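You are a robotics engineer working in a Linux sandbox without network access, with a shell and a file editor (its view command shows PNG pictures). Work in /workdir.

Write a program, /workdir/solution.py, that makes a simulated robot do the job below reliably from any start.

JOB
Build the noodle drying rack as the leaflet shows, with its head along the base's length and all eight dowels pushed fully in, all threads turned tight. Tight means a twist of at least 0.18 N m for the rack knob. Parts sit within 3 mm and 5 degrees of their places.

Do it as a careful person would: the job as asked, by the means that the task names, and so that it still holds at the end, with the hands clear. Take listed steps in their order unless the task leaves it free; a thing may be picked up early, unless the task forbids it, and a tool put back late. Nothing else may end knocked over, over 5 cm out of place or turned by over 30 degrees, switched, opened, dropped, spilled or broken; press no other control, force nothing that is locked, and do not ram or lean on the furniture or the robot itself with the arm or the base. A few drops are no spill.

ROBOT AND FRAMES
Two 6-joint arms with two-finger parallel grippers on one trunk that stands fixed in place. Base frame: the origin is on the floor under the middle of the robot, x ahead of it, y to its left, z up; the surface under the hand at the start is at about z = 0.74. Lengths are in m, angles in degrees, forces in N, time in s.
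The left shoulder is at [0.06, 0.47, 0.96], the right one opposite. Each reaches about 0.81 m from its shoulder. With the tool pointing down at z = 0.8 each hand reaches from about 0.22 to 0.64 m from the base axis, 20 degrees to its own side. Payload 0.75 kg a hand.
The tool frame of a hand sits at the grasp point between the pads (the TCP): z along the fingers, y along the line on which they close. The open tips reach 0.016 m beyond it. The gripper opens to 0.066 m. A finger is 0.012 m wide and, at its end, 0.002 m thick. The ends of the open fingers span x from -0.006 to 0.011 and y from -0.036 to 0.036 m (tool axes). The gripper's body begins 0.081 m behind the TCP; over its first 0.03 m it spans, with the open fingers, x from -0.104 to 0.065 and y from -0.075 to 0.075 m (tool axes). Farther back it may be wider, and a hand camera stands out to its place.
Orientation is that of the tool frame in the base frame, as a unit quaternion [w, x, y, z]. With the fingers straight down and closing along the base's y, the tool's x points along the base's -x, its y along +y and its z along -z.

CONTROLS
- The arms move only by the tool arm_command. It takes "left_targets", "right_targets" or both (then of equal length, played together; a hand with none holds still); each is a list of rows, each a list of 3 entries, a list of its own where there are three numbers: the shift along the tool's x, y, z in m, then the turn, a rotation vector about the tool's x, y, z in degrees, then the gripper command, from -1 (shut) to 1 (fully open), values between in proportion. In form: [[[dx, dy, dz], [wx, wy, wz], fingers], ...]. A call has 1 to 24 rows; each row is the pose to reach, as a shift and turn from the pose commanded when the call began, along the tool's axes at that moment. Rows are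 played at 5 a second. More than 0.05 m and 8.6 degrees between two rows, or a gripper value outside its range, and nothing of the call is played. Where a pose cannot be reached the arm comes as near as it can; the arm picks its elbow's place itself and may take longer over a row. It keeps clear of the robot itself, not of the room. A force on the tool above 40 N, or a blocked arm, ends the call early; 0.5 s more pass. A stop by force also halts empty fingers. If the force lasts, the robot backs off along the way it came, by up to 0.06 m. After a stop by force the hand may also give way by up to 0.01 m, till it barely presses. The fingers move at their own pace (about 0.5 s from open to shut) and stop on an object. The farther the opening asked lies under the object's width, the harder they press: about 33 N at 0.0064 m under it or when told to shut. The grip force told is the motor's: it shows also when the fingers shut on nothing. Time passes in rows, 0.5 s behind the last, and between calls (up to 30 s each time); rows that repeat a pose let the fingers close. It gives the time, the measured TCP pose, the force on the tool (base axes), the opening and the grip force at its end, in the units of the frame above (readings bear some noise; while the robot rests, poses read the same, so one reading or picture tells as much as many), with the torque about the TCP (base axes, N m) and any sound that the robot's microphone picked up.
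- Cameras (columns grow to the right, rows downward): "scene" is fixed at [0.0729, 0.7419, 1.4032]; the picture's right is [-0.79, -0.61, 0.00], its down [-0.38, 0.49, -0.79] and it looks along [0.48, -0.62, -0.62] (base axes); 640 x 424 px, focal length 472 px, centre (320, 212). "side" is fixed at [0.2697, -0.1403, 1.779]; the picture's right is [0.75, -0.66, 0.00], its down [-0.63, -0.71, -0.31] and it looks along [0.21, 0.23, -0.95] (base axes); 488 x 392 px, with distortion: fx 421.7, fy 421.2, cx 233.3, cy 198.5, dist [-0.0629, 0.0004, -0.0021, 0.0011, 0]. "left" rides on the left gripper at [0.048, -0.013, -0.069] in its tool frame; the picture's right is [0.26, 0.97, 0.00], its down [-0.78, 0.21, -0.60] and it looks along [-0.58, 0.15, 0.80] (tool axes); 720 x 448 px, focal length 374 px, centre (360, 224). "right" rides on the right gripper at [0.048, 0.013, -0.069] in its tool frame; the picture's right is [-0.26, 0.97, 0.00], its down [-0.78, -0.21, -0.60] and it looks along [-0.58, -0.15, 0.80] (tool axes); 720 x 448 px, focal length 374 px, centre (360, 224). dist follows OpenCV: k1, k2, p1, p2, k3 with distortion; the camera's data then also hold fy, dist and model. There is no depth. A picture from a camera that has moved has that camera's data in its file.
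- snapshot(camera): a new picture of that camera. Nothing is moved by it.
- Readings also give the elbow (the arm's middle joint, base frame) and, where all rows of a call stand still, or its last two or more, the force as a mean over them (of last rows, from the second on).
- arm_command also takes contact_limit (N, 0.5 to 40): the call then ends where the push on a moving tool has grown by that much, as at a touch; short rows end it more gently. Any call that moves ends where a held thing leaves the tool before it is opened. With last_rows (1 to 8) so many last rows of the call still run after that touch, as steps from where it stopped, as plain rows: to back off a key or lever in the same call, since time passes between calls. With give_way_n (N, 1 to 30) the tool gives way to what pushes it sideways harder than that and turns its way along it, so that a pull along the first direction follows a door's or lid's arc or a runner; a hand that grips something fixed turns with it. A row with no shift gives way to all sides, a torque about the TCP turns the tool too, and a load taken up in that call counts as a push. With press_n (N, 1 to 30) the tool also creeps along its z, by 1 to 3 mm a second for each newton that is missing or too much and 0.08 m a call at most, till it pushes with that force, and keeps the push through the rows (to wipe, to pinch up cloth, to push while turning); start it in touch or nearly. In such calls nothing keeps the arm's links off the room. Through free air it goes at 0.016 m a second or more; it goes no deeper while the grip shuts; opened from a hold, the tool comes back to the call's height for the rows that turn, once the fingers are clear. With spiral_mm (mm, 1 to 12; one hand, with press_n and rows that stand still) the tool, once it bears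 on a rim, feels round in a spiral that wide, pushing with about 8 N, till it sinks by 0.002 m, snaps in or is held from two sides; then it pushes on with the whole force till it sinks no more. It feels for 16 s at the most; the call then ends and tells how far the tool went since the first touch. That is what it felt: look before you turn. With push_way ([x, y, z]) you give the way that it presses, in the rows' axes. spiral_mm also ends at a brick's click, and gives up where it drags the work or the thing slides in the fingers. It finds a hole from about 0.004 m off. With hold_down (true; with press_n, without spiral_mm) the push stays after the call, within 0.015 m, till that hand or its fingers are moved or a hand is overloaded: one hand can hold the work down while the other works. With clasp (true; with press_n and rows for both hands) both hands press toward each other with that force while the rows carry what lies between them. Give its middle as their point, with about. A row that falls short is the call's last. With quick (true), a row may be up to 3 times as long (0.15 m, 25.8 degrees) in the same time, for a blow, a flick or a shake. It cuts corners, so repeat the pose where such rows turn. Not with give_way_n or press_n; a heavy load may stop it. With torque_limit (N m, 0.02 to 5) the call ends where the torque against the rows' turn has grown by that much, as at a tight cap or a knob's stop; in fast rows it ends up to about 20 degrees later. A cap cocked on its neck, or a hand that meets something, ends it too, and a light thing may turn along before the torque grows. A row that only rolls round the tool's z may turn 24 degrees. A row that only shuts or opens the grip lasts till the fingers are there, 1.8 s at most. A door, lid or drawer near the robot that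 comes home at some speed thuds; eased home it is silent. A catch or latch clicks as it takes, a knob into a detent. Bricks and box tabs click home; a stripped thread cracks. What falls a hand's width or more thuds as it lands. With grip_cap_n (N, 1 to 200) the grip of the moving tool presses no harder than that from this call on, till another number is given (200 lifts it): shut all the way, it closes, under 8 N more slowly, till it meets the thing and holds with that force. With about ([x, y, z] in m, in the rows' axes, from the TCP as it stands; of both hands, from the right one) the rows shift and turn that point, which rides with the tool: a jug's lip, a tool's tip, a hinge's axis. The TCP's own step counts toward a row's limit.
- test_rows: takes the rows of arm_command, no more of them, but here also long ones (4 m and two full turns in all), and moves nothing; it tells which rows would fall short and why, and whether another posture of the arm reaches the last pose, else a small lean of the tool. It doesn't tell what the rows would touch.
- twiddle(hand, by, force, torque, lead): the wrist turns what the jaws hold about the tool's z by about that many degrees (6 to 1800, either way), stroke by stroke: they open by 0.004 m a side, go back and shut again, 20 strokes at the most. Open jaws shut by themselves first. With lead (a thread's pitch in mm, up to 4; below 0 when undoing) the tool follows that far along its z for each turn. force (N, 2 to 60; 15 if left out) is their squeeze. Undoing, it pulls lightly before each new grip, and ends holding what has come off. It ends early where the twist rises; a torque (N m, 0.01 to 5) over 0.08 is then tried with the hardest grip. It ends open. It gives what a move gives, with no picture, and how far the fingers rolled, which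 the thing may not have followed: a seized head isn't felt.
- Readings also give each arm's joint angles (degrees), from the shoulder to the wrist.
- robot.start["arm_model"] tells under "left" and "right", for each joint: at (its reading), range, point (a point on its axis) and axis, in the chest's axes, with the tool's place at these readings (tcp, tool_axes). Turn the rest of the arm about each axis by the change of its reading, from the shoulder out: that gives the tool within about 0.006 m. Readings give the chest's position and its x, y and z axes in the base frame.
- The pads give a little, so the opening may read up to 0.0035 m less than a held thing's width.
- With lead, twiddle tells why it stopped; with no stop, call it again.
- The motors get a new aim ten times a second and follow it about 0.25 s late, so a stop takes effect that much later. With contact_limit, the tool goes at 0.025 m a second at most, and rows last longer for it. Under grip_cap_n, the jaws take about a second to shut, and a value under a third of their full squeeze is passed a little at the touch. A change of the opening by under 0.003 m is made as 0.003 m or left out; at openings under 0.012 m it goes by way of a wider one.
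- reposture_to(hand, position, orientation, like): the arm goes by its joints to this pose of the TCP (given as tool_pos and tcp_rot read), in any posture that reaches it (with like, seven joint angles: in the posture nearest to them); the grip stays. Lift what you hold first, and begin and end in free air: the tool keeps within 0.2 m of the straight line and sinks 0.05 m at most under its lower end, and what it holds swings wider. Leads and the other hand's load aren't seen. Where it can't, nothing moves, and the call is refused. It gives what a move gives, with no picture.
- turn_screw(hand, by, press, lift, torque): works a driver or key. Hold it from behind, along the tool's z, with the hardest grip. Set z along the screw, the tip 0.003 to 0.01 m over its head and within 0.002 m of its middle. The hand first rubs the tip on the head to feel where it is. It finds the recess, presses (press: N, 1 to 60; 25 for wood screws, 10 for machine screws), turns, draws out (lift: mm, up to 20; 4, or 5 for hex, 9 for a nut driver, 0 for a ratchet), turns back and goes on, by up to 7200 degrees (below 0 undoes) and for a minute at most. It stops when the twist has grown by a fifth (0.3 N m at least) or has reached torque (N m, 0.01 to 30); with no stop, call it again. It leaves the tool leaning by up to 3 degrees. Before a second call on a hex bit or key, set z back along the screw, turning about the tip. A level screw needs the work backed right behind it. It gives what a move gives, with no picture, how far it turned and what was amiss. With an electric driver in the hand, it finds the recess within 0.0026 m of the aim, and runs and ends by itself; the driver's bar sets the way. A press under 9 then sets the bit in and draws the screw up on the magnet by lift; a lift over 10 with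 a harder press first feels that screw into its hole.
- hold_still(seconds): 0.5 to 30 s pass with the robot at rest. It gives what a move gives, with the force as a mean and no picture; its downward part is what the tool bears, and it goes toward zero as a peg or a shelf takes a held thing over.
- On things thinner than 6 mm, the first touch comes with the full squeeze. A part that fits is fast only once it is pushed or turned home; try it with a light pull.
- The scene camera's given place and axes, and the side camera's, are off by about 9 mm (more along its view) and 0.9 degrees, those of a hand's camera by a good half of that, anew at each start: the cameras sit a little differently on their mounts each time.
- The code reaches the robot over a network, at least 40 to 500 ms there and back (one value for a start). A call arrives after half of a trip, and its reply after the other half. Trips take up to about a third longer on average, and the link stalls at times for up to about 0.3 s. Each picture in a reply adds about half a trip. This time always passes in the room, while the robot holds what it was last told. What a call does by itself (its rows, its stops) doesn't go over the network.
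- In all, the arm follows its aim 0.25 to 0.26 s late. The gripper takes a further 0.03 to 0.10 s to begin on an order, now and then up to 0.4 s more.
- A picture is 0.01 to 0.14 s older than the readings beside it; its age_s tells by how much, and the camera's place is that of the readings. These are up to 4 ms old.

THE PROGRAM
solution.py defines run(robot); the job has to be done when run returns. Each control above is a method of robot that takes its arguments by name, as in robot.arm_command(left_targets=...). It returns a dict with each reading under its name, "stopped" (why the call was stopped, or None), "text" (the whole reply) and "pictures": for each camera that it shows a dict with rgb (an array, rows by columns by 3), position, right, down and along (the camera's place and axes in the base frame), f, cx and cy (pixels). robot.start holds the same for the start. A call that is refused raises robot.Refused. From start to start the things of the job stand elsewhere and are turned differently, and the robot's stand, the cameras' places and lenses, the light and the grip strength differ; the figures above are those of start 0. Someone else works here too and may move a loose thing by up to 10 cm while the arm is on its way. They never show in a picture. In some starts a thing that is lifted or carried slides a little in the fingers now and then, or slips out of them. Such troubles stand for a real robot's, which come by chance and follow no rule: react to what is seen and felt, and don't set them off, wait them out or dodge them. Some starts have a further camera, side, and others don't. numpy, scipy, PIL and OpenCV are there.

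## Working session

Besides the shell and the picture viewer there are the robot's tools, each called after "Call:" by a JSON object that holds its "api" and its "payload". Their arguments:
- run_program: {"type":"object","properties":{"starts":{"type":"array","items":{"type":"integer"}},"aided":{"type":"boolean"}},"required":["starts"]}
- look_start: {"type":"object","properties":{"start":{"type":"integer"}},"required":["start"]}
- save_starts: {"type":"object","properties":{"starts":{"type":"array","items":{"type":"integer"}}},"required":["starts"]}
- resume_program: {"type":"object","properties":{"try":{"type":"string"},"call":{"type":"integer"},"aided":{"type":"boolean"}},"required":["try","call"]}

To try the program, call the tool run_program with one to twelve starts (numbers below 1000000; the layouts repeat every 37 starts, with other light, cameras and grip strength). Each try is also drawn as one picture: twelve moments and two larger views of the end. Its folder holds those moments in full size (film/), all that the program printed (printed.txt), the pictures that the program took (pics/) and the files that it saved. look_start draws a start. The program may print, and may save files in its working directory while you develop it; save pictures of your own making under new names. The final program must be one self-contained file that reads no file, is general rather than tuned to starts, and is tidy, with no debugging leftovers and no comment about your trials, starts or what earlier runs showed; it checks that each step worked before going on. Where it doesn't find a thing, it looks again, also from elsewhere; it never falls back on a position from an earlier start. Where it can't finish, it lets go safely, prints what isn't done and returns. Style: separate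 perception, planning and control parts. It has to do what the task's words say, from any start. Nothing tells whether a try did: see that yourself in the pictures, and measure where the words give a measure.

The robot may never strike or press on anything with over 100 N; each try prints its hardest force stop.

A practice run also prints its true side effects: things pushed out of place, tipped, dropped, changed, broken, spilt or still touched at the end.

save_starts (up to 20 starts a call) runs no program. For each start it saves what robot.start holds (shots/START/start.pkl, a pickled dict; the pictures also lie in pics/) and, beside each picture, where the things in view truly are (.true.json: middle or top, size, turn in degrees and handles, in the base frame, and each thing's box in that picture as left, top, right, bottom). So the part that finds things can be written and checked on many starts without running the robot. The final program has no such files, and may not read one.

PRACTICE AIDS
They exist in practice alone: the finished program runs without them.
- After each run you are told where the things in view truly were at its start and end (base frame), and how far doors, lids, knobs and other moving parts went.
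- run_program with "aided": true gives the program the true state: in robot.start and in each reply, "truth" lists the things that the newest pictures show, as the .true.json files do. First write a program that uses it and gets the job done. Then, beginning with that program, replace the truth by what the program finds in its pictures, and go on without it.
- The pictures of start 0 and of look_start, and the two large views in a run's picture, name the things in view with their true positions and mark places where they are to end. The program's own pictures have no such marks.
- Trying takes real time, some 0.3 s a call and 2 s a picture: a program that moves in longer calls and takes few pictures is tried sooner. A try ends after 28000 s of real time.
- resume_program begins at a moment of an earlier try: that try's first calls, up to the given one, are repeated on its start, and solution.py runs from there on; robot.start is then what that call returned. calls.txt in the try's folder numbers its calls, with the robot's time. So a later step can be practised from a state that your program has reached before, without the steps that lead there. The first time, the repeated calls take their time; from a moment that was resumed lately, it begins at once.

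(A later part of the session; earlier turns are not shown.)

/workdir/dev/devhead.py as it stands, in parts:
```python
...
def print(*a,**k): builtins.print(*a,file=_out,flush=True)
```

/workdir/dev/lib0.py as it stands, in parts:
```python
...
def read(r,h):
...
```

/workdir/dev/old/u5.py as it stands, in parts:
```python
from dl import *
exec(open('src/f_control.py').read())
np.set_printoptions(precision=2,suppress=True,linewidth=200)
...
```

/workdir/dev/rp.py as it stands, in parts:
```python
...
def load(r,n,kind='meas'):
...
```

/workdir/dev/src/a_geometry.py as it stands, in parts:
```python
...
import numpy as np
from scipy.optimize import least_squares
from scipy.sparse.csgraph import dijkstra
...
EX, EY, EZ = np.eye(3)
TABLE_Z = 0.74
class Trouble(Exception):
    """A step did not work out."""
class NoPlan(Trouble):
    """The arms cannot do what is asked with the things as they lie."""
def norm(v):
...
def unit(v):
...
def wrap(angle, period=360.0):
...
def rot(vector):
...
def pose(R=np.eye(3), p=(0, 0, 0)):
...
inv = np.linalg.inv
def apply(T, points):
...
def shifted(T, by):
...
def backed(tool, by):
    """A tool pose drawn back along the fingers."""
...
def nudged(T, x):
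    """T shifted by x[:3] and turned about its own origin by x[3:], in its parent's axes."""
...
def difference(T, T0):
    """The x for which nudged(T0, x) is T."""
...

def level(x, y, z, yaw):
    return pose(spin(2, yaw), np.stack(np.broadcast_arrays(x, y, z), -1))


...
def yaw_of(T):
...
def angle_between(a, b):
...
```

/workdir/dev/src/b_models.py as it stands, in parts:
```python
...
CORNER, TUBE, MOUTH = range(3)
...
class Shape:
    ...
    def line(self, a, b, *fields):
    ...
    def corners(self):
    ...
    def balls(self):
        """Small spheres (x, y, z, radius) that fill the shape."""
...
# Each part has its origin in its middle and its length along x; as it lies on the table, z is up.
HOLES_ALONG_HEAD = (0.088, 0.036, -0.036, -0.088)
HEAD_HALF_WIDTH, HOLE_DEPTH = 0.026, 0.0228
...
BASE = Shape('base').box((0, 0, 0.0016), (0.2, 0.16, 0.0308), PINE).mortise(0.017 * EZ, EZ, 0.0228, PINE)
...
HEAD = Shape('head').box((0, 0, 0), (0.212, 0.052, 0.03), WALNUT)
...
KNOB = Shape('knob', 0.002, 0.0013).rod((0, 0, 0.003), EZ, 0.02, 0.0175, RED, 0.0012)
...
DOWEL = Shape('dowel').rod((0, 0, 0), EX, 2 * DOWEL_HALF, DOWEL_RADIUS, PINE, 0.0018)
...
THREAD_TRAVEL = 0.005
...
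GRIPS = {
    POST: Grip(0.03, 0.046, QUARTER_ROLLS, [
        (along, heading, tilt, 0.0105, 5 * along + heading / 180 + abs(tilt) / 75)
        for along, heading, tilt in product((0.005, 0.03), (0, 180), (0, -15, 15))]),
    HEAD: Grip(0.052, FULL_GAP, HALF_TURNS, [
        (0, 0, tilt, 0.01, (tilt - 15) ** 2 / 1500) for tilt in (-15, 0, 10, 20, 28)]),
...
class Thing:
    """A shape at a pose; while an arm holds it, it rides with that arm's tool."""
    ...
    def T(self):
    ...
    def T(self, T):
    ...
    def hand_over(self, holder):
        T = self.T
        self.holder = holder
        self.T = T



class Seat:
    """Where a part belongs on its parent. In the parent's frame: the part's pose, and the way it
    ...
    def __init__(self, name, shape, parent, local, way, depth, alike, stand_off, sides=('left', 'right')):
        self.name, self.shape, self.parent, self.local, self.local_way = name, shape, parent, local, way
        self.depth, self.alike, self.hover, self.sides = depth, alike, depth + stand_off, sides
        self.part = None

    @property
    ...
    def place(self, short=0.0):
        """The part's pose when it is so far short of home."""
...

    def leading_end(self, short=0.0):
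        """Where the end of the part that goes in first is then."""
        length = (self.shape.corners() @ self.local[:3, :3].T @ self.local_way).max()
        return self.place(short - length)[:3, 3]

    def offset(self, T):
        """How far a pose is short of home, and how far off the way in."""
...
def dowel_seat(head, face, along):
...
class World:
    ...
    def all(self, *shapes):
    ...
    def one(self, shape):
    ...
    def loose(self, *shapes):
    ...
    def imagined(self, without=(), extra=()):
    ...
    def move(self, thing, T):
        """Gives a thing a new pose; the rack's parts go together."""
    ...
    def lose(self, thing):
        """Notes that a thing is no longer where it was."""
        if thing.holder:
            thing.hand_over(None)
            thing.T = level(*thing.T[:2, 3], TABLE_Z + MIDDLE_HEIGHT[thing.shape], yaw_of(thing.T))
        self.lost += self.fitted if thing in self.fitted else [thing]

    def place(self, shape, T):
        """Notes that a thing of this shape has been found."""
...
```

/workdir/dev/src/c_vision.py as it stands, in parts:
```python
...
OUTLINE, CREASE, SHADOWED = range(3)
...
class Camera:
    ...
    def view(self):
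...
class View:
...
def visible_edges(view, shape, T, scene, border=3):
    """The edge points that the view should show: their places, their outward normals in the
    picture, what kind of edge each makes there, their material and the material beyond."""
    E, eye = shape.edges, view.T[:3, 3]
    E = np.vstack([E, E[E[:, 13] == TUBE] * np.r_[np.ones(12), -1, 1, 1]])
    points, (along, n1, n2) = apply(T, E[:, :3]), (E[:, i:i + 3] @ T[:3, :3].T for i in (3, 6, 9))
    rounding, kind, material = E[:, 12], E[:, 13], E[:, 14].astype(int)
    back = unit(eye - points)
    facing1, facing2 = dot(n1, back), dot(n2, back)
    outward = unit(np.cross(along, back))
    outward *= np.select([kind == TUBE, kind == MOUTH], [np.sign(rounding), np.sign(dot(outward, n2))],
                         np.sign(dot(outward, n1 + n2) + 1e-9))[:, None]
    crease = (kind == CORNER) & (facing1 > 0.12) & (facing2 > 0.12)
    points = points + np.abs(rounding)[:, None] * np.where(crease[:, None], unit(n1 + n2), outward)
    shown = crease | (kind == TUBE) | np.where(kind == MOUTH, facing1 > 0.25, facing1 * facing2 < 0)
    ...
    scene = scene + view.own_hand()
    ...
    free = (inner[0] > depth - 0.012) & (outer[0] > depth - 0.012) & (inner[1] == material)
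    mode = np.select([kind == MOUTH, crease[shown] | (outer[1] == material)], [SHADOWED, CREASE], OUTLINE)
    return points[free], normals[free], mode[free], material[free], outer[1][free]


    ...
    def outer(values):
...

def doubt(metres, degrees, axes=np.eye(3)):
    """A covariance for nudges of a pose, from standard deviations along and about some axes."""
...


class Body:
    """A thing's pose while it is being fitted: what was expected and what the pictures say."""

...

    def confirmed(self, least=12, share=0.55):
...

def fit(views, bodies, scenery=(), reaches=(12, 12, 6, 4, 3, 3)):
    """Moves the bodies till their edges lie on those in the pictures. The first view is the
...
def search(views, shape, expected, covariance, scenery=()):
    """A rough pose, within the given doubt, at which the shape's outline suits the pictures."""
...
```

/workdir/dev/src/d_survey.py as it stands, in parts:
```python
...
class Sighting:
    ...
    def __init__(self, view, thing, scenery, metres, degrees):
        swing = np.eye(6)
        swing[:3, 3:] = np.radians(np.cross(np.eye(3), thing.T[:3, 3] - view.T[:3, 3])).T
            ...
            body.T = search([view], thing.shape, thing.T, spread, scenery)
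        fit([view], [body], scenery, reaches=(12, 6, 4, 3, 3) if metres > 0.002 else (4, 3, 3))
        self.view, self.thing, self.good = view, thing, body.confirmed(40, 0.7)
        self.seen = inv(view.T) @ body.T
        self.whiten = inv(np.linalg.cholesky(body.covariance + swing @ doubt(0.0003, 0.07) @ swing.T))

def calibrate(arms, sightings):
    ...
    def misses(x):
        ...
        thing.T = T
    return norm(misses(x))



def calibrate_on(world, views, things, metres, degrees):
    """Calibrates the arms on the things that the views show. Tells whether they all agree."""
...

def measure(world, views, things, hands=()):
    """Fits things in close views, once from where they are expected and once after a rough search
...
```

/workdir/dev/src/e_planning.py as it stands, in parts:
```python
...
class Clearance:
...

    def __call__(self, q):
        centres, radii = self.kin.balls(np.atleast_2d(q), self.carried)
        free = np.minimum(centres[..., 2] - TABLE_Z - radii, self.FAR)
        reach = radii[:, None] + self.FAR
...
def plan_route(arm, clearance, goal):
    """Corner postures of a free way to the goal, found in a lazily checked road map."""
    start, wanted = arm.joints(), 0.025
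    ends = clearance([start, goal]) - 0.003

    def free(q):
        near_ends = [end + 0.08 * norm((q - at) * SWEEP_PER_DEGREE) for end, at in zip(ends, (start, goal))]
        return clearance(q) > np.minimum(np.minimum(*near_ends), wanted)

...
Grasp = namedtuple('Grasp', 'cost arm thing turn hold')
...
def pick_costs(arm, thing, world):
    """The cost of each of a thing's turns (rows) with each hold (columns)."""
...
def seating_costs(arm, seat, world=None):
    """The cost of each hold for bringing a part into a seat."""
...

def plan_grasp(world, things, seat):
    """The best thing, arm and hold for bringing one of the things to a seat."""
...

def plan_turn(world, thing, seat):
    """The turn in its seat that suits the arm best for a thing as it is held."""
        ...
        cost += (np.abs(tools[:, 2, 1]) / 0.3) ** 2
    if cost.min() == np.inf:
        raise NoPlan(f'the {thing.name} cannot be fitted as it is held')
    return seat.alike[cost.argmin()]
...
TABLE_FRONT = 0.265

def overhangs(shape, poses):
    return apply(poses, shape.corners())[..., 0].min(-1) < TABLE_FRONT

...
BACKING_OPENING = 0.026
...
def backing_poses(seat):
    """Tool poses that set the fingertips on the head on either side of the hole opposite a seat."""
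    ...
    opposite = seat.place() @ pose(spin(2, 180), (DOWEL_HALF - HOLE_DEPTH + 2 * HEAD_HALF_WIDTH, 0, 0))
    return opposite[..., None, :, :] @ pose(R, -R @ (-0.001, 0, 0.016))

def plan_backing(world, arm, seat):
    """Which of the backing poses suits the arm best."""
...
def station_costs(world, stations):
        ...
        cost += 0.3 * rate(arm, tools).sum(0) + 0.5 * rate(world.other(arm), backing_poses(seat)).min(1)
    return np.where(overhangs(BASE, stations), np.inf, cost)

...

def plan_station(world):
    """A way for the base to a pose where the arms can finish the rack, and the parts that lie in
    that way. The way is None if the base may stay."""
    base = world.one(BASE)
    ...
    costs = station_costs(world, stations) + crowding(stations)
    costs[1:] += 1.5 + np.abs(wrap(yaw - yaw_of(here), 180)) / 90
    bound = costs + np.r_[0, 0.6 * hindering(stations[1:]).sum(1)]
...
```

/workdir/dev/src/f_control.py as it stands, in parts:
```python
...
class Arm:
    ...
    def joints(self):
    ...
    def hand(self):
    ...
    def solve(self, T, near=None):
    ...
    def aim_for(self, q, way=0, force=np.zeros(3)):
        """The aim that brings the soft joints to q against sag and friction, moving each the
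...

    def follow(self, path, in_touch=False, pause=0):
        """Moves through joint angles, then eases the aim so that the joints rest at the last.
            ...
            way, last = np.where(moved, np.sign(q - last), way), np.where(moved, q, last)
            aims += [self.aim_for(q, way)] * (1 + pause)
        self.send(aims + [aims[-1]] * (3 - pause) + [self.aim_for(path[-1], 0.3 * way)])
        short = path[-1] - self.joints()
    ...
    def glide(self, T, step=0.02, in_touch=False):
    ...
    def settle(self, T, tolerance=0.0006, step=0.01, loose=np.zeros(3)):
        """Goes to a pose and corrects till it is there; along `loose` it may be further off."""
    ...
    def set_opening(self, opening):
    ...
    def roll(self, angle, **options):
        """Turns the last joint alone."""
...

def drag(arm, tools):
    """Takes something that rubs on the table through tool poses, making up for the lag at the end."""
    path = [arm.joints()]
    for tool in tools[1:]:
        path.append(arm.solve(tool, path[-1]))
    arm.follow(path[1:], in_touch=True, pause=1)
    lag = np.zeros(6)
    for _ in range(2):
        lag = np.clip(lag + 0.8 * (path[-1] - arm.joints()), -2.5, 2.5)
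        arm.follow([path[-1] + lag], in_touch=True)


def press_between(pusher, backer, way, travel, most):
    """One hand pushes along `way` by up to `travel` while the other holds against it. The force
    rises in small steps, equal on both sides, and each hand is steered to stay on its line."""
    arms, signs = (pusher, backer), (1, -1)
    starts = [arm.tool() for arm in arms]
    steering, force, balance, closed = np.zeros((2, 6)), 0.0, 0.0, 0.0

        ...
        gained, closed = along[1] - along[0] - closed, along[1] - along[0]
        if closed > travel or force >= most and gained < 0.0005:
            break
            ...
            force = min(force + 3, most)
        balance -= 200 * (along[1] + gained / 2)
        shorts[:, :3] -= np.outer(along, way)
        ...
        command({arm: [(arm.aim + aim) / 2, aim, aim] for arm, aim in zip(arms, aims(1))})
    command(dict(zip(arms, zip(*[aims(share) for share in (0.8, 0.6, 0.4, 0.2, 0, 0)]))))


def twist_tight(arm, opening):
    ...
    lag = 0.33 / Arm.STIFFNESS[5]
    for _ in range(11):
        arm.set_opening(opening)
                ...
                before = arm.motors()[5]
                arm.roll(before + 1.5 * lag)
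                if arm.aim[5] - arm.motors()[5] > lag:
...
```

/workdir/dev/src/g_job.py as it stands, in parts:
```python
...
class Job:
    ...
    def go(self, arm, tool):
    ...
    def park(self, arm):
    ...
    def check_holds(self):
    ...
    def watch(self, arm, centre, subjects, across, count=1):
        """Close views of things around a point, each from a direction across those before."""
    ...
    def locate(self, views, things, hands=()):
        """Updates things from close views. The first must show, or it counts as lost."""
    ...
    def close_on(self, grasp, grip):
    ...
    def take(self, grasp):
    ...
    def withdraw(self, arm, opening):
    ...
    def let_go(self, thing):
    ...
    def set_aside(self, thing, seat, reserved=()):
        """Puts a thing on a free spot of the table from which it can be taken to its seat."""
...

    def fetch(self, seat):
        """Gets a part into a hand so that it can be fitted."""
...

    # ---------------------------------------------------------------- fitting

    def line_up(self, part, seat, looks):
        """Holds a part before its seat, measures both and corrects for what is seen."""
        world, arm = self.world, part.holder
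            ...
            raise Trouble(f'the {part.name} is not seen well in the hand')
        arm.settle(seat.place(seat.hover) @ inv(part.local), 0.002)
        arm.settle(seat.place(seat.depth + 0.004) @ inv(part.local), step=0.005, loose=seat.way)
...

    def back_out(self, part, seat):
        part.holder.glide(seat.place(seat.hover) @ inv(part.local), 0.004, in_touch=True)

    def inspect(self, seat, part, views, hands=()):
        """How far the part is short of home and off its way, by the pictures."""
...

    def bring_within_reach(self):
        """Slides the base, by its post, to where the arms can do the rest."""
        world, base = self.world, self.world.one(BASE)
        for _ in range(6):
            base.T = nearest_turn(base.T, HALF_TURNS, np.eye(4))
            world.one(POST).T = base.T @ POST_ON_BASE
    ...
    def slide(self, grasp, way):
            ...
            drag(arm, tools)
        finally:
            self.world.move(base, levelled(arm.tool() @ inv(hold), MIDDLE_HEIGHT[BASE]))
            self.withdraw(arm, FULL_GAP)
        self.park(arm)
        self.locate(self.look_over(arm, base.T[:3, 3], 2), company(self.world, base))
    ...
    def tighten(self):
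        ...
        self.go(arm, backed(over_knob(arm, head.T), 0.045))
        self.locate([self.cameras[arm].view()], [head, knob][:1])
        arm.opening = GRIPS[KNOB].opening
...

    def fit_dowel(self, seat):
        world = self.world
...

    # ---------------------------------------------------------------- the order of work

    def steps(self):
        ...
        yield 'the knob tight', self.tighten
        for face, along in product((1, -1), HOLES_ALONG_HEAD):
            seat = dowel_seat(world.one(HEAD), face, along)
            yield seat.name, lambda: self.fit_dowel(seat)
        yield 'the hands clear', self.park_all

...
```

View /workdir/v/m.jpg

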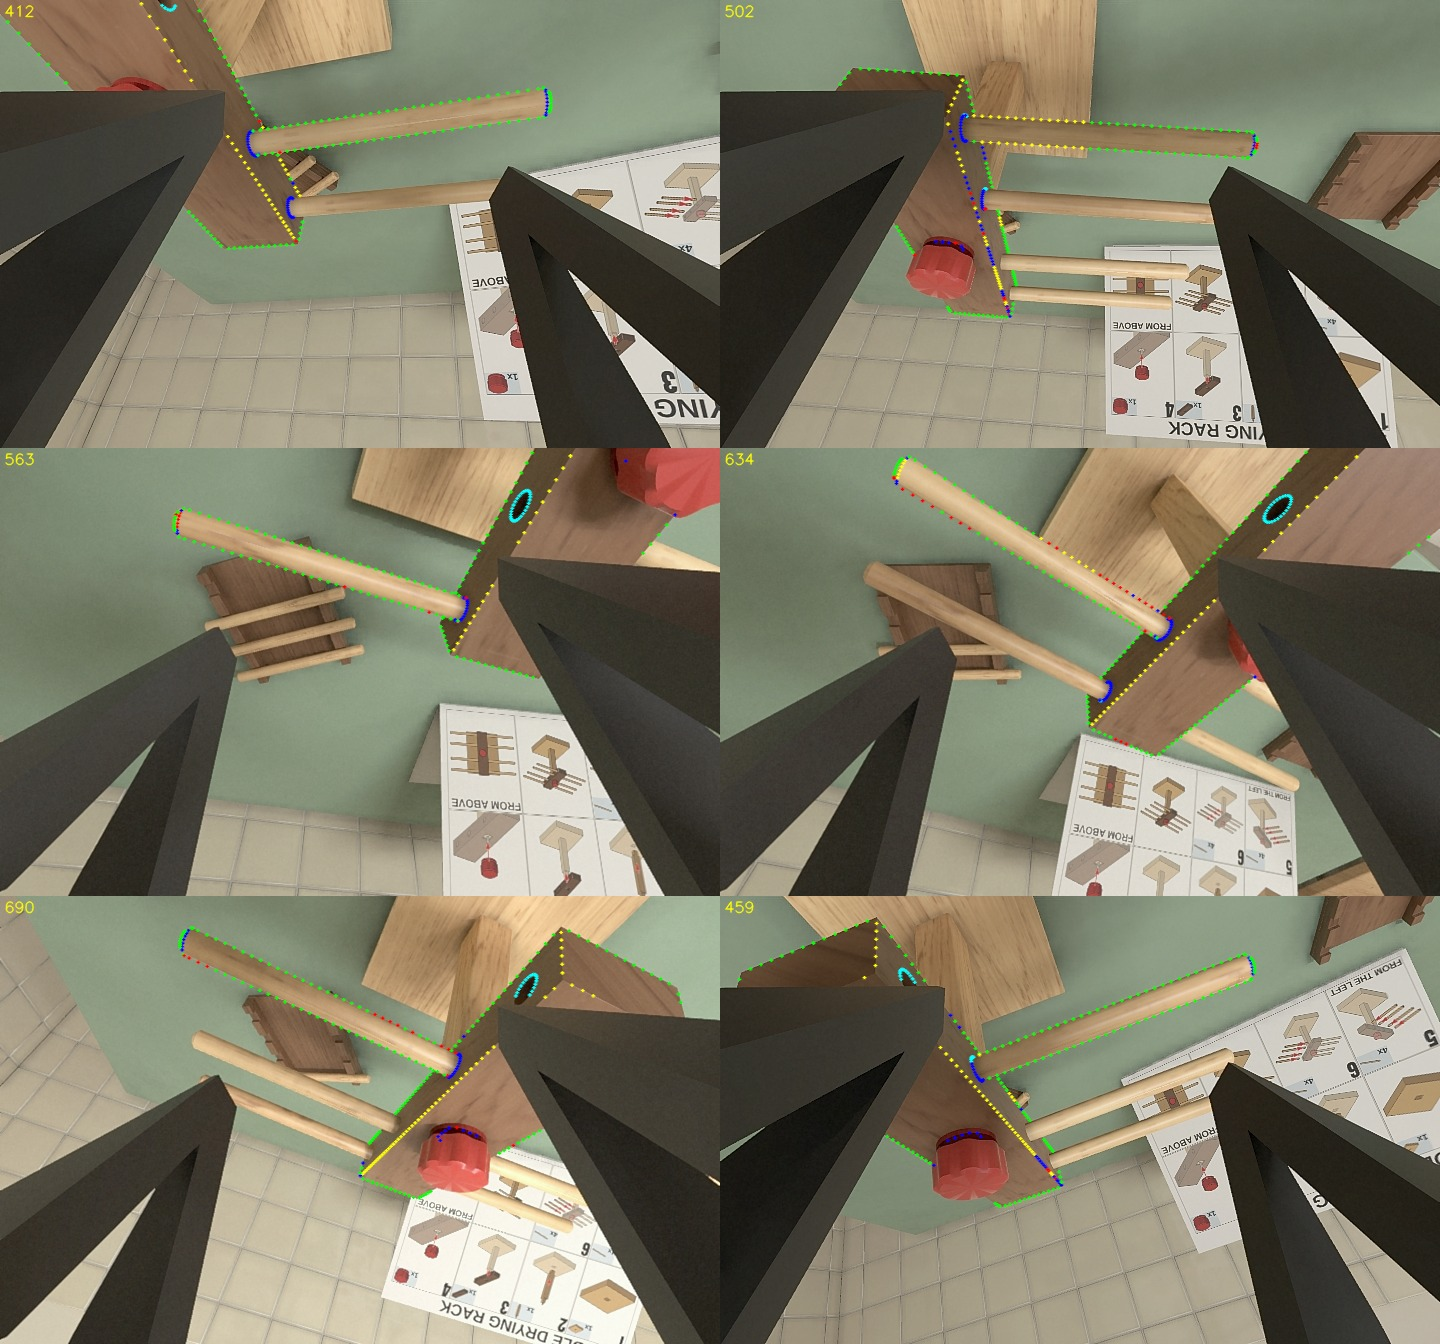

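```bash
cd /workdir/dev; python3 - <<'EOF'
def sub(p,*pairs):
    p='src/'+p; s=open(p).read()
    for a,b in zip(pairs[::2],pairs[1::2]):
        if isinstance(a,tuple):
            i=s.index(a[0]); j=s.index(a[1],i) if a[1] else len(s); s=s[:i]+b+s[j:]
        else:
            assert s.count(a)==1,(a,s.count(a)); s=s.replace(a,b)
    open(p,'w').write(s)
open('sub.py','w').write('''def sub(p,*pairs):
    p='/workdir/dev/src/'+p; s=open(p).read()
    for a,b in zip(pairs[::2],pairs[1::2]):
        if isinstance(a,tuple):
            i=s.index(a[0]); j=s.index(a[1],i) if a[1] else len(s); s=s[:i]+b+s[j:]
        else:
            assert s.count(a)==1,(a,s.count(a)); s=s.replace(a,b)
    open(p,'w').write(s)
''')
sub('a_geometry.py','import least_squares','import least_squares, linear_sum_assignment')
sub('c_vision.py',
"    mode = np.select([kind == MOUTH, crease[shown] | (outer[1] == material)], [SHADOWED, CREASE], OUTLINE)",
"    same = outer[1] == material\n    mode = np.select([same & (kind == MOUTH), same | crease[shown]], [SHADOWED, CREASE], OUTLINE)",
('def doubt(','class Body'),
'''def doubt(metres, degrees, axes=np.eye(3), pivot=np.zeros(3)):
    """A covariance for nudges of a pose, from standard deviations along and about some axes.
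    The turns are about a pivot, given from the pose's origin."""
    R = np.kron(np.eye(2), axes)
    R[:3, 3:] = np.radians(np.cross(pivot, axes.T)).T
    return R @ np.diag(np.r_[np.broadcast_to(metres, 3), np.broadcast_to(degrees, 3)] ** 2) @ R.T


''')
sub('d_survey.py',
("        swing = np.eye(6)","        fit([view], [body]"),
'''        eye = view.T[:3, 3] - thing.T[:3, 3]
        body = Body(thing.shape, thing.T, doubt(0.015, 3, pivot=eye))
        if metres > 0.002:
            body.T = search([view], thing.shape, thing.T, doubt(metres, degrees, pivot=eye), scenery)
''',
"body.covariance + swing @ doubt(0.0003, 0.07) @ swing.T","body.covariance + doubt(0.0003, 0.07, pivot=eye)",
"    return norm(misses(x))\n\n\n\n","    return norm(misses(x))\n\n\n")
open('src/d_survey.py','a').write('''

def stand_out(world, views, seat, dowel):
    """How far a dowel that sticks in its hole is short of home; None if the views do not tell."""
    home = seat.place()
    mouth = seat.leading_end(seat.depth) - home[:3, 3]
    body = Body(DOWEL, home, doubt((0.01, 0.0001, 0.0001), (0.01, 1.5, 1.5), home[:3, :3], mouth))
    scenery = world.scenery([dowel])
    body.T = search(views, DOWEL, home, body.covariance, scenery)
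    fit(views, [body], scenery, (20, 12, 8, 6, 4, 3, 3))
    if body.confirmed() and seat.way @ body.covariance[:3, :3] @ seat.way < 0.001 ** 2:
        return seat.offset(body.T)[0]
    return None
''')
EOF
cat > t17.py <<'EOF'
from rp import *
for r,n in [x.split(':') for x in sys.argv[1:]]:
    W,V,th,H=load(r,n); k=W.one(KNOB); k.T=shifted(k.T,-.005*EZ); B=measure(W,V,th,H)
    W.move(th[0],B[0].T)
    s=[dowel_seat(th[0],f,a) for f in(1,-1) for a in HOLES_ALONG_HEAD]
    s=min(s,key=lambda s:norm(s.place()[:3,3]-B[1].T[:3,3]))
    print(n,[(int(b.matched),int(b.shown)) for b in B],np.array(s.offset(B[1].T))*1000,stand_out(W,V,s,th[1]))
EOF
python3 t17.py 28:412 28:502 28:563 28:634 28:690 28:459 26:357
```

```text
412 [(89, 94), (80, 80)] [-0.707  1.364] -0.0006569973335227142
502 [(84, 111), (49, 54)] [-1.577  2.389] None
563 [(86, 88), (75, 79)] [-1.896  0.933] -0.0005163240698390771
634 [(130, 140), (51, 62)] [-0.356  0.605] 0.00018769920954681102
690 [(113, 128), (68, 78)] [-3.189  1.89 ] None
459 [(89, 106), (77, 78)] [-1.944  1.898] None
357 [(68, 73), (78, 79)] [-0.684  1.563] -0.0008300615424536047
```

```bash
cd /workdir/dev; cat >> t17.py <<'EOF'
    home = s.place(); mouth = s.leading_end(s.depth) - home[:3, 3]
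    body = Body(DOWEL, home, doubt((0.01, 0.0001, 0.0001), (0.01, 1.5, 1.5), home[:3, :3], mouth)); sc=W.scenery([th[1]])
    body.T = search(V, DOWEL, home, body.covariance, sc); fit(V,[body],sc,(20, 12, 8, 6, 4, 3, 3))
    print('   ',body.matched,body.shown,np.array(s.offset(body.T))*1000,1000*np.sqrt(s.way @ body.covariance[:3, :3] @ s.way),angle_between(apply(home,-.08*EX)-V[0].T[:3,3],s.way),difference(body.T,home)[3:])
EOF
python3 t17.py 28:412 28:502 28:563 28:634 28:690 28:459 26:357 | grep '^ '
```

```text
    80 80 [-0.657  0.954] 0.717623497529909 104.46196549220203 [-0.923  0.048  0.091]
    50 56 [-1.532  1.154] 1.2597454013632243 112.75753148638222 [-1.116  0.043 -0.29 ]
    76 80 [-0.516  0.819] 0.8910839638089433 107.53838733141941 [ 0.754 -0.041 -0.254]
    58 62 [0.188 0.911] 0.6534677178680051 102.32851553091497 [ 0.899 -0.048  0.127]
    73 80 [-1.011  1.329] 1.236327848910197 112.79485251748338 [ 1.221 -0.058 -0.534]
    76 79 [-1.794  0.866] 1.3184107161903902 115.6430974888576 [-0.775  0.033 -0.397]
    77 79 [-0.83   0.616] 0.5751615904868905 100.30996486306755 [-0.222  0.011 -0.567]
```

```bash
cd /workdir/dev; cat > ed.py <<'EOF'
from sub import sub
sub('a_geometry.py','def level(x, y, z, yaw):','''def straightened(T):
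    """T turned so that the axis that is nearest to upright stands upright."""
    up = T[:3, np.abs(T[2, :3]).argmax()]
    return nudged(T, np.r_[0, 0, 0, np.degrees(np.cross(up * np.sign(up[2]), EZ))])


def level(x, y, z, yaw):''')
sub('d_survey.py',
('    if thing.holder:\n        covariance','def measure'),
'''    if thing.holder:
        return Body(thing.shape, thing.T, doubt((0.004, 0.001, 0.004), (1, 4, 1), thing.holder.tool()[:3, :3]))
    return Body(thing.shape, straightened(thing.T), doubt((0.005, 0.005, 0.003), (0.7, 0.7, 3)))


''',
'< 0.001 ** 2','< 0.002 ** 2')
sub('b_models.py',
"        self.T = T\n\n\n\nclass Seat","        self.T = T\n\n\nclass Seat",
"        self.part = None\n","        self.part, self.misses = None, 0\n",
"    def leading_end(",'''    def aim(self, short):
        """The same, set a little aside after each miss, and each time in another direction."""
        aside = rot(137.5 * self.misses * self.local_way) @ np.roll(self.local_way, 1)
        return shifted(self.place(short), self.parent.T[:3, :3] @ aside * 0.0013 * (self.misses > 1))

    def leading_end(''')
sub('e_planning.py',
"    def __call__(self, q):\n        centres, radii = self.kin.balls(np.atleast_2d(q), self.carried)\n        free = np.minimum(centres[..., 2] - TABLE_Z - radii, self.FAR)",
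'''    def lowest(self, q):
        centres, radii = self.kin.balls(np.array(q), self.carried)
        return (centres[..., 2] - radii).min()

    def __call__(self, q, floor=TABLE_Z):
        centres, radii = self.kin.balls(np.atleast_2d(q), self.carried)
        free = np.minimum(centres[..., 2] - floor - radii, self.FAR)''',
'''road map."""
    start, wanted = arm.joints(), 0.025
    ends = clearance([start, goal]) - 0.003
''','''road map. It stays
    above the height of loose things, since they may have been moved."""
    start, wanted = arm.joints(), 0.025
    floor = np.clip(clearance.lowest([start, goal]) - 0.012, TABLE_Z, TABLE_Z + 0.03)
    ends = clearance([start, goal], floor) - 0.003
''',
"return clearance(q) > np.minimum(np.minimum(*near_ends)","return clearance(q, floor) > np.minimum(np.minimum(*near_ends)",
"def plan_turn(",'''def plan_dowels(world, seats):
    """Shares out the loose dowels among seats that are filled in this order: each fitted dowel
    stands in the way of later picks. Gives the whole cost and the dowel for the first seat."""
    dowels, costs = world.loose(DOWEL), []
    for i, seat in enumerate(seats):
        then = world.imagined(extra=[Thing(DOWEL, earlier.place()) for earlier in seats[:i]])
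        own, other = sorted(world.arms, key=lambda arm: arm.side not in seat.sides)
        direct = [pick_costs(own, dowel, then).min() for dowel in dowels]
        costs.append([cost if cost < 15 else min(15 + pick_costs(other, dowel, then).min(), 100)
                      for cost, dowel in zip(direct, dowels)])
    rows, columns = linear_sum_assignment(costs)
    return np.array(costs)[rows, columns].sum(), dowels[columns[0]]


def plan_turn(''',
"pose(R, -R @ (-0.001, 0, 0.016))","pose(R, -R @ (-0.004, 0, 0.016))",
"def overhangs(shape, poses):\n    return apply(poses, shape.corners())[..., 0].min(-1) < TABLE_FRONT",
"def overhangs(shape, poses, by=0.0):\n    return apply(poses, shape.corners())[..., 0].min(-1) < TABLE_FRONT - by",
"    return np.where(overhangs(BASE, stations), np.inf, cost)","    return np.where(overhangs(BASE, stations, 0.025), np.inf, cost)",
"def plan_station(world):","def plan_station(world, reluctance):",
"    costs[1:] += 1.5 + np.abs(wrap(yaw - yaw_of(here), 180)) / 90",
"    costs[1:] += np.where(overhangs(BASE, stations[1:]), np.inf, reluctance + np.abs(wrap(yaw - yaw_of(here), 180)) / 90)",
"The way is None if the base may stay.","The way is None if a move would not gain more than the reluctance.")
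sub('f_control.py',
"def follow(self, path, in_touch=False, pause=0):","def follow(self, path, in_touch=False, pause=0, force=np.zeros(3)):",
"[self.aim_for(q, way)] * (1 + pause)","[self.aim_for(q, way, force)] * (1 + pause)",
"[self.aim_for(path[-1], 0.3 * way)])","[self.aim_for(path[-1], 0.3 * way, force)])",
('def drag(','def press_between'),
'''def drag(arm, tools):
    """Takes something that rubs on the table through tool poses. The hand presses it down a
    little and makes up for the lag as it goes."""
    path, lag = [arm.joints()], np.zeros(6)
    for tool in tools[1:]:
        path.append(arm.solve(tool, path[-1]))
    for stretch in np.array_split(path[1:], len(path) // 5 + 1) + [np.array(path[-1:])]:
        arm.follow(stretch + lag, in_touch=True, pause=1, force=-3 * EZ)
        lag = np.clip(lag + 0.7 * (stretch[-1] - arm.joints()), -2.5, 2.5)


''',
('def press_between(','    arms, signs'),
'''def press_between(pusher, backer, way, travel, entry):
    """One hand pushes along `way` by about `travel`, till it meets a firm stop, while the other
    holds against it. The force rises in small steps, equal on both sides, and each hand is steered
    to stay on its line. Unless a moderate force gains the `entry` part of the travel, the hands
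    give up. Tells how far they closed in."""
''',
"    steering, force, balance, closed = np.zeros((2, 6)), 0.0, 0.0, 0.0","    steering, force, balance, closed, stalls = np.zeros((2, 6)), 0.0, 0.0, 0.0, 0",
('        if closed > travel or','        balance -='),
'''        stalls = stalls + 1 if gained < 0.0005 else 0
        at_stop = stalls >= 2 and force >= (15 if closed > travel - 0.003 else 24)
        if at_stop or closed > travel + 0.008 or stalls and force >= 12 and closed < entry:
            break
        if gained < 0.0015:
            force = min(force + 3, 24)
''',
"(0.8, 0.6, 0.4, 0.2, 0, 0)]))))\n","(0.8, 0.6, 0.4, 0.2, 0, 0)]))))\n    return closed\n",
"range(11)","range(20)","1.5 * lag","1.3 * lag")
sub('g_job.py',
('    def fetch(','    # ---------------------------------------------------------------- fitting'),
'''    def fetch(self, part, seat):
        """Gets a part into a hand so that it can be fitted."""
        try:
            grasp = plan_turn(self.world, part, seat) if part.holder else plan_grasp(self.world, part, seat)
        except NoPlan:
            self.set_aside(part, seat)
            grasp = plan_grasp(self.world, part, seat)
        if not part.holder:
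            self.take(grasp)

''',
"    def line_up(self, part, seat, looks):","    def present(self, part, seat, looks):",
"Holds a part before its seat, measures both and corrects for what is seen.","Holds a part before its seat and measures both.",
('        arm.settle(seat.place(seat.hover) @ inv(part.local), 0.002)','    def back_out'),
'''
    def enter(self, part, seat, depth):
        """Lines a part up with its seat and moves it in so far. Tells whether it got there."""
        part.holder.settle(seat.aim(seat.hover) @ inv(part.local), 0.002)
        part.holder.settle(seat.aim(seat.depth + 0.004) @ inv(part.local), step=0.005, loose=seat.way)
        return self.advance(part, seat, seat.depth - depth)

    def advance(self, part, seat, short):
        part.holder.glide(seat.aim(short) @ inv(part.local), 0.003, in_touch=True)
        self.check_holds()
        return seat.offset(part.T)[0] < max(short, 0) + 0.003

''',
"        part.holder.glide(seat.place(seat.hover) @ inv(part.local), 0.004, in_touch=True)\n",
"        seat.misses += 1\n        part.holder.glide(seat.place(seat.hover) @ inv(part.local), 0.004, in_touch=True)\n",
('    def inspect(','    def bring_within_reach'),
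'''    def inspect(self, seat, part, views):
        """How far the part is short of home and off its way, by the pictures."""
        parent, body = measure(self.world, views, [seat.parent, part])
        if parent.confirmed():
            self.world.move(seat.parent, parent.T)
        if not body.confirmed():
            return None
        part.T = body.T
        return seat.offset(part.T)

    def fit_part(self, seat):
        """Fits the post, the head or the knob, which all slide into place."""
        part = self.world.one(seat.shape)
        self.fetch(part, seat)
        arm = part.holder
        self.present(part, seat, 2)
        if not (self.enter(part, seat, 0.007) and self.advance(part, seat, -0.003)):
            self.back_out(part, seat)
            raise Trouble(f'the {part.name} did not go in')
        self.let_go(part)
        offset = self.inspect(seat, part, [self.cameras[arm].view() for arm in (self.world.other(arm), arm)])
        if offset is None:
            self.world.lose(part)
        if offset is None or offset[0] > 0.003 or offset[1] > 0.006:
            raise Trouble(f'the {part.name} is not in its place')
        part.T = seat.place()
        self.world.fitted.append(part)

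''',
"        for _ in range(6):\n            base.T","        for slides_made in range(6):\n            base.T",
"plan_station(world)","plan_station(world, 1.5 + 0.7 * slides_made)",
"[head, knob][:1])","[head])",
"        finally:\n            self.withdraw(arm, GRIPS[KNOB].opening)\n","        finally:\n            self.withdraw(arm, GRIPS[KNOB].opening)\n        knob.T = shifted(knob.T, -THREAD_TRAVEL * EZ)\n",
('    def fit_dowel(','    # ---------------------------------------------------------------- the order'),
'''    def back_up(self, backer, seat):
        """Sets a hand's fingertips against the head, opposite a seat."""
        choice = plan_backing(self.world, backer, seat)
        self.go(backer, shifted(backed(backing_poses(seat)[choice], 0.04), 0.02 * seat.way))
        head, = measure(self.world, [self.cameras[backer].view()], [seat.parent], self.world.other(backer).hand())
        if not head.confirmed():
            raise Trouble(f'the {backer.side} hand does not see the head')
        tool = head.T @ inv(seat.parent.T) @ backing_poses(seat)[choice]
        backer.opening = BACKING_OPENING
        backer.settle(shifted(tool, 0.007 * seat.way), 0.002)
        backer.settle(tool, 0.001, 0.003)

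    def push_in(self, arm, dowel, seat):
        """Pushes a dowel home, with the other hand holding against it, and lets go."""
        backer = self.world.other(arm)
        self.back_up(backer, seat)
        try:
            if not seat.part:
                self.enter(dowel, seat, 0.005)
            short = seat.offset(dowel.T)[0]
            entry = -np.inf if seat.part else short - seat.depth + 0.008
            if press_between(arm, backer, seat.way, short, entry) < entry:
                self.back_out(dowel, seat)
                raise Trouble('the dowel missed its hole')
            dowel.hand_over(None)
            dowel.T, seat.part = seat.place(), dowel
            arm.set_opening(GRIPS[DOWEL].opening)
        finally:
            backer.glide(shifted(backer.tool(), 0.015 * seat.way + 0.04 * EZ), 0.01)
        arm.glide(backed(arm.tool(), 0.06), 0.012)

    def check_dowel(self, arm, seat):
        """Tells whether the dowel that sticks in a seat is fully in."""
        world, dowel, across = self.world, seat.part, [seat.way] * 3
        self.park(world.other(arm))
        for _ in range(3):
            views = self.watch(arm, seat.place(0.025)[:3, 3], [dowel, seat.parent], across)
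            self.locate(views, [seat.parent])
            short = stand_out(world, views, seat, dowel)
            if short is not None:
                dowel.T = seat.place(max(short, 0))
                return short < 0.0012
            across.append(unit(dowel.T[:3, 3] - views[0].T[:3, 3]))
        seat.part = None
        world.lose(dowel)
        raise Trouble('the dowel does not stick in its hole')

    def fit_dowel(self, seat, later_seats):
        world = self.world
        arm = next(arm for arm in self.arms if arm.side in seat.sides)
        if not seat.part:
            held = [dowel for dowel in world.all(DOWEL) if dowel.holder]
            dowel = held[0] if held else plan_dowels(world, [seat, *later_seats])[1]
            self.fetch(dowel, seat)
            self.present(dowel, seat, 1)
            self.push_in(arm, dowel, seat)
        if not self.check_dowel(arm, seat):
            self.close_on(Grasp(0, arm, seat.part, np.eye(4), GRIPS[DOWEL].holds[0]), GRIPS[DOWEL])
            seat.part.hand_over(arm)
            self.push_in(arm, seat.part, seat)
            if not self.check_dowel(arm, seat):
                raise Trouble('the dowel is not fully in')
        world.fitted.append(seat.part)

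''',
('        for face, along in product((1, -1), HOLES_ALONG_HEAD):',"        yield 'the hands clear'"),
'''        orders = [[dowel_seat(world.one(HEAD), face, along) for face, along in product(faces, HOLES_ALONG_HEAD[::-1])]
                  for faces in ((1, -1), (-1, 1))]
        seats = min(orders, key=lambda seats: plan_dowels(world, seats)[0])
        while seats:
            seat = seats.pop(0)
            yield seat.name, lambda: self.fit_dowel(seat, seats)
''')
sub('e_planning.py',('def plan_grasp(','def plan_dowels'),
'''def plan_grasp(world, thing, seat):
    """The best arm and hold for bringing a thing to a seat."""
    grasps, grip = [], GRIPS[thing.shape]
    for arm in world.arms:
        cost = pick_costs(arm, thing, world) + seating_costs(arm, seat, world)
        i, j = np.unravel_index(cost.argmin(), cost.shape)
        grasps.append(Grasp(cost[i, j], arm, thing, grip.alike[i], grip.holds[j]))
    best = min(grasps, key=lambda grasp: grasp.cost)
    if best.cost == np.inf:
        raise NoPlan(f'no arm can both take the {thing.name} and fit it')
    return best


''',
"    if cost.min() == np.inf:\n        raise NoPlan(f'the {thing.name} cannot be fitted as it is held')","    if cost.min() == np.inf or arm.side not in seat.sides:\n        raise NoPlan(f'the {thing.name} cannot be fitted as it is held')")
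sub('b_models.py',"HOLES_ALONG_HEAD = (0.088, 0.036, -0.036, -0.088)","HOLES_ALONG_HEAD = (-0.088, -0.036, 0.036, 0.088)")
sub('g_job.py',"HOLES_ALONG_HEAD[::-1]","HOLES_ALONG_HEAD")
EOF
python3 ed.py; grep -n "nearest_turn" src/*.py
```

```text
src/a_geometry.py:113:def nearest_turn(T, alike, reference):
src/b_models.py:324:        self.move(thing, nearest_turn(T, HALF_TURNS, thing.T) if shape is BASE else T)
src/g_job.py:258:            base.T = nearest_turn(base.T, HALF_TURNS, np.eye(4))
```

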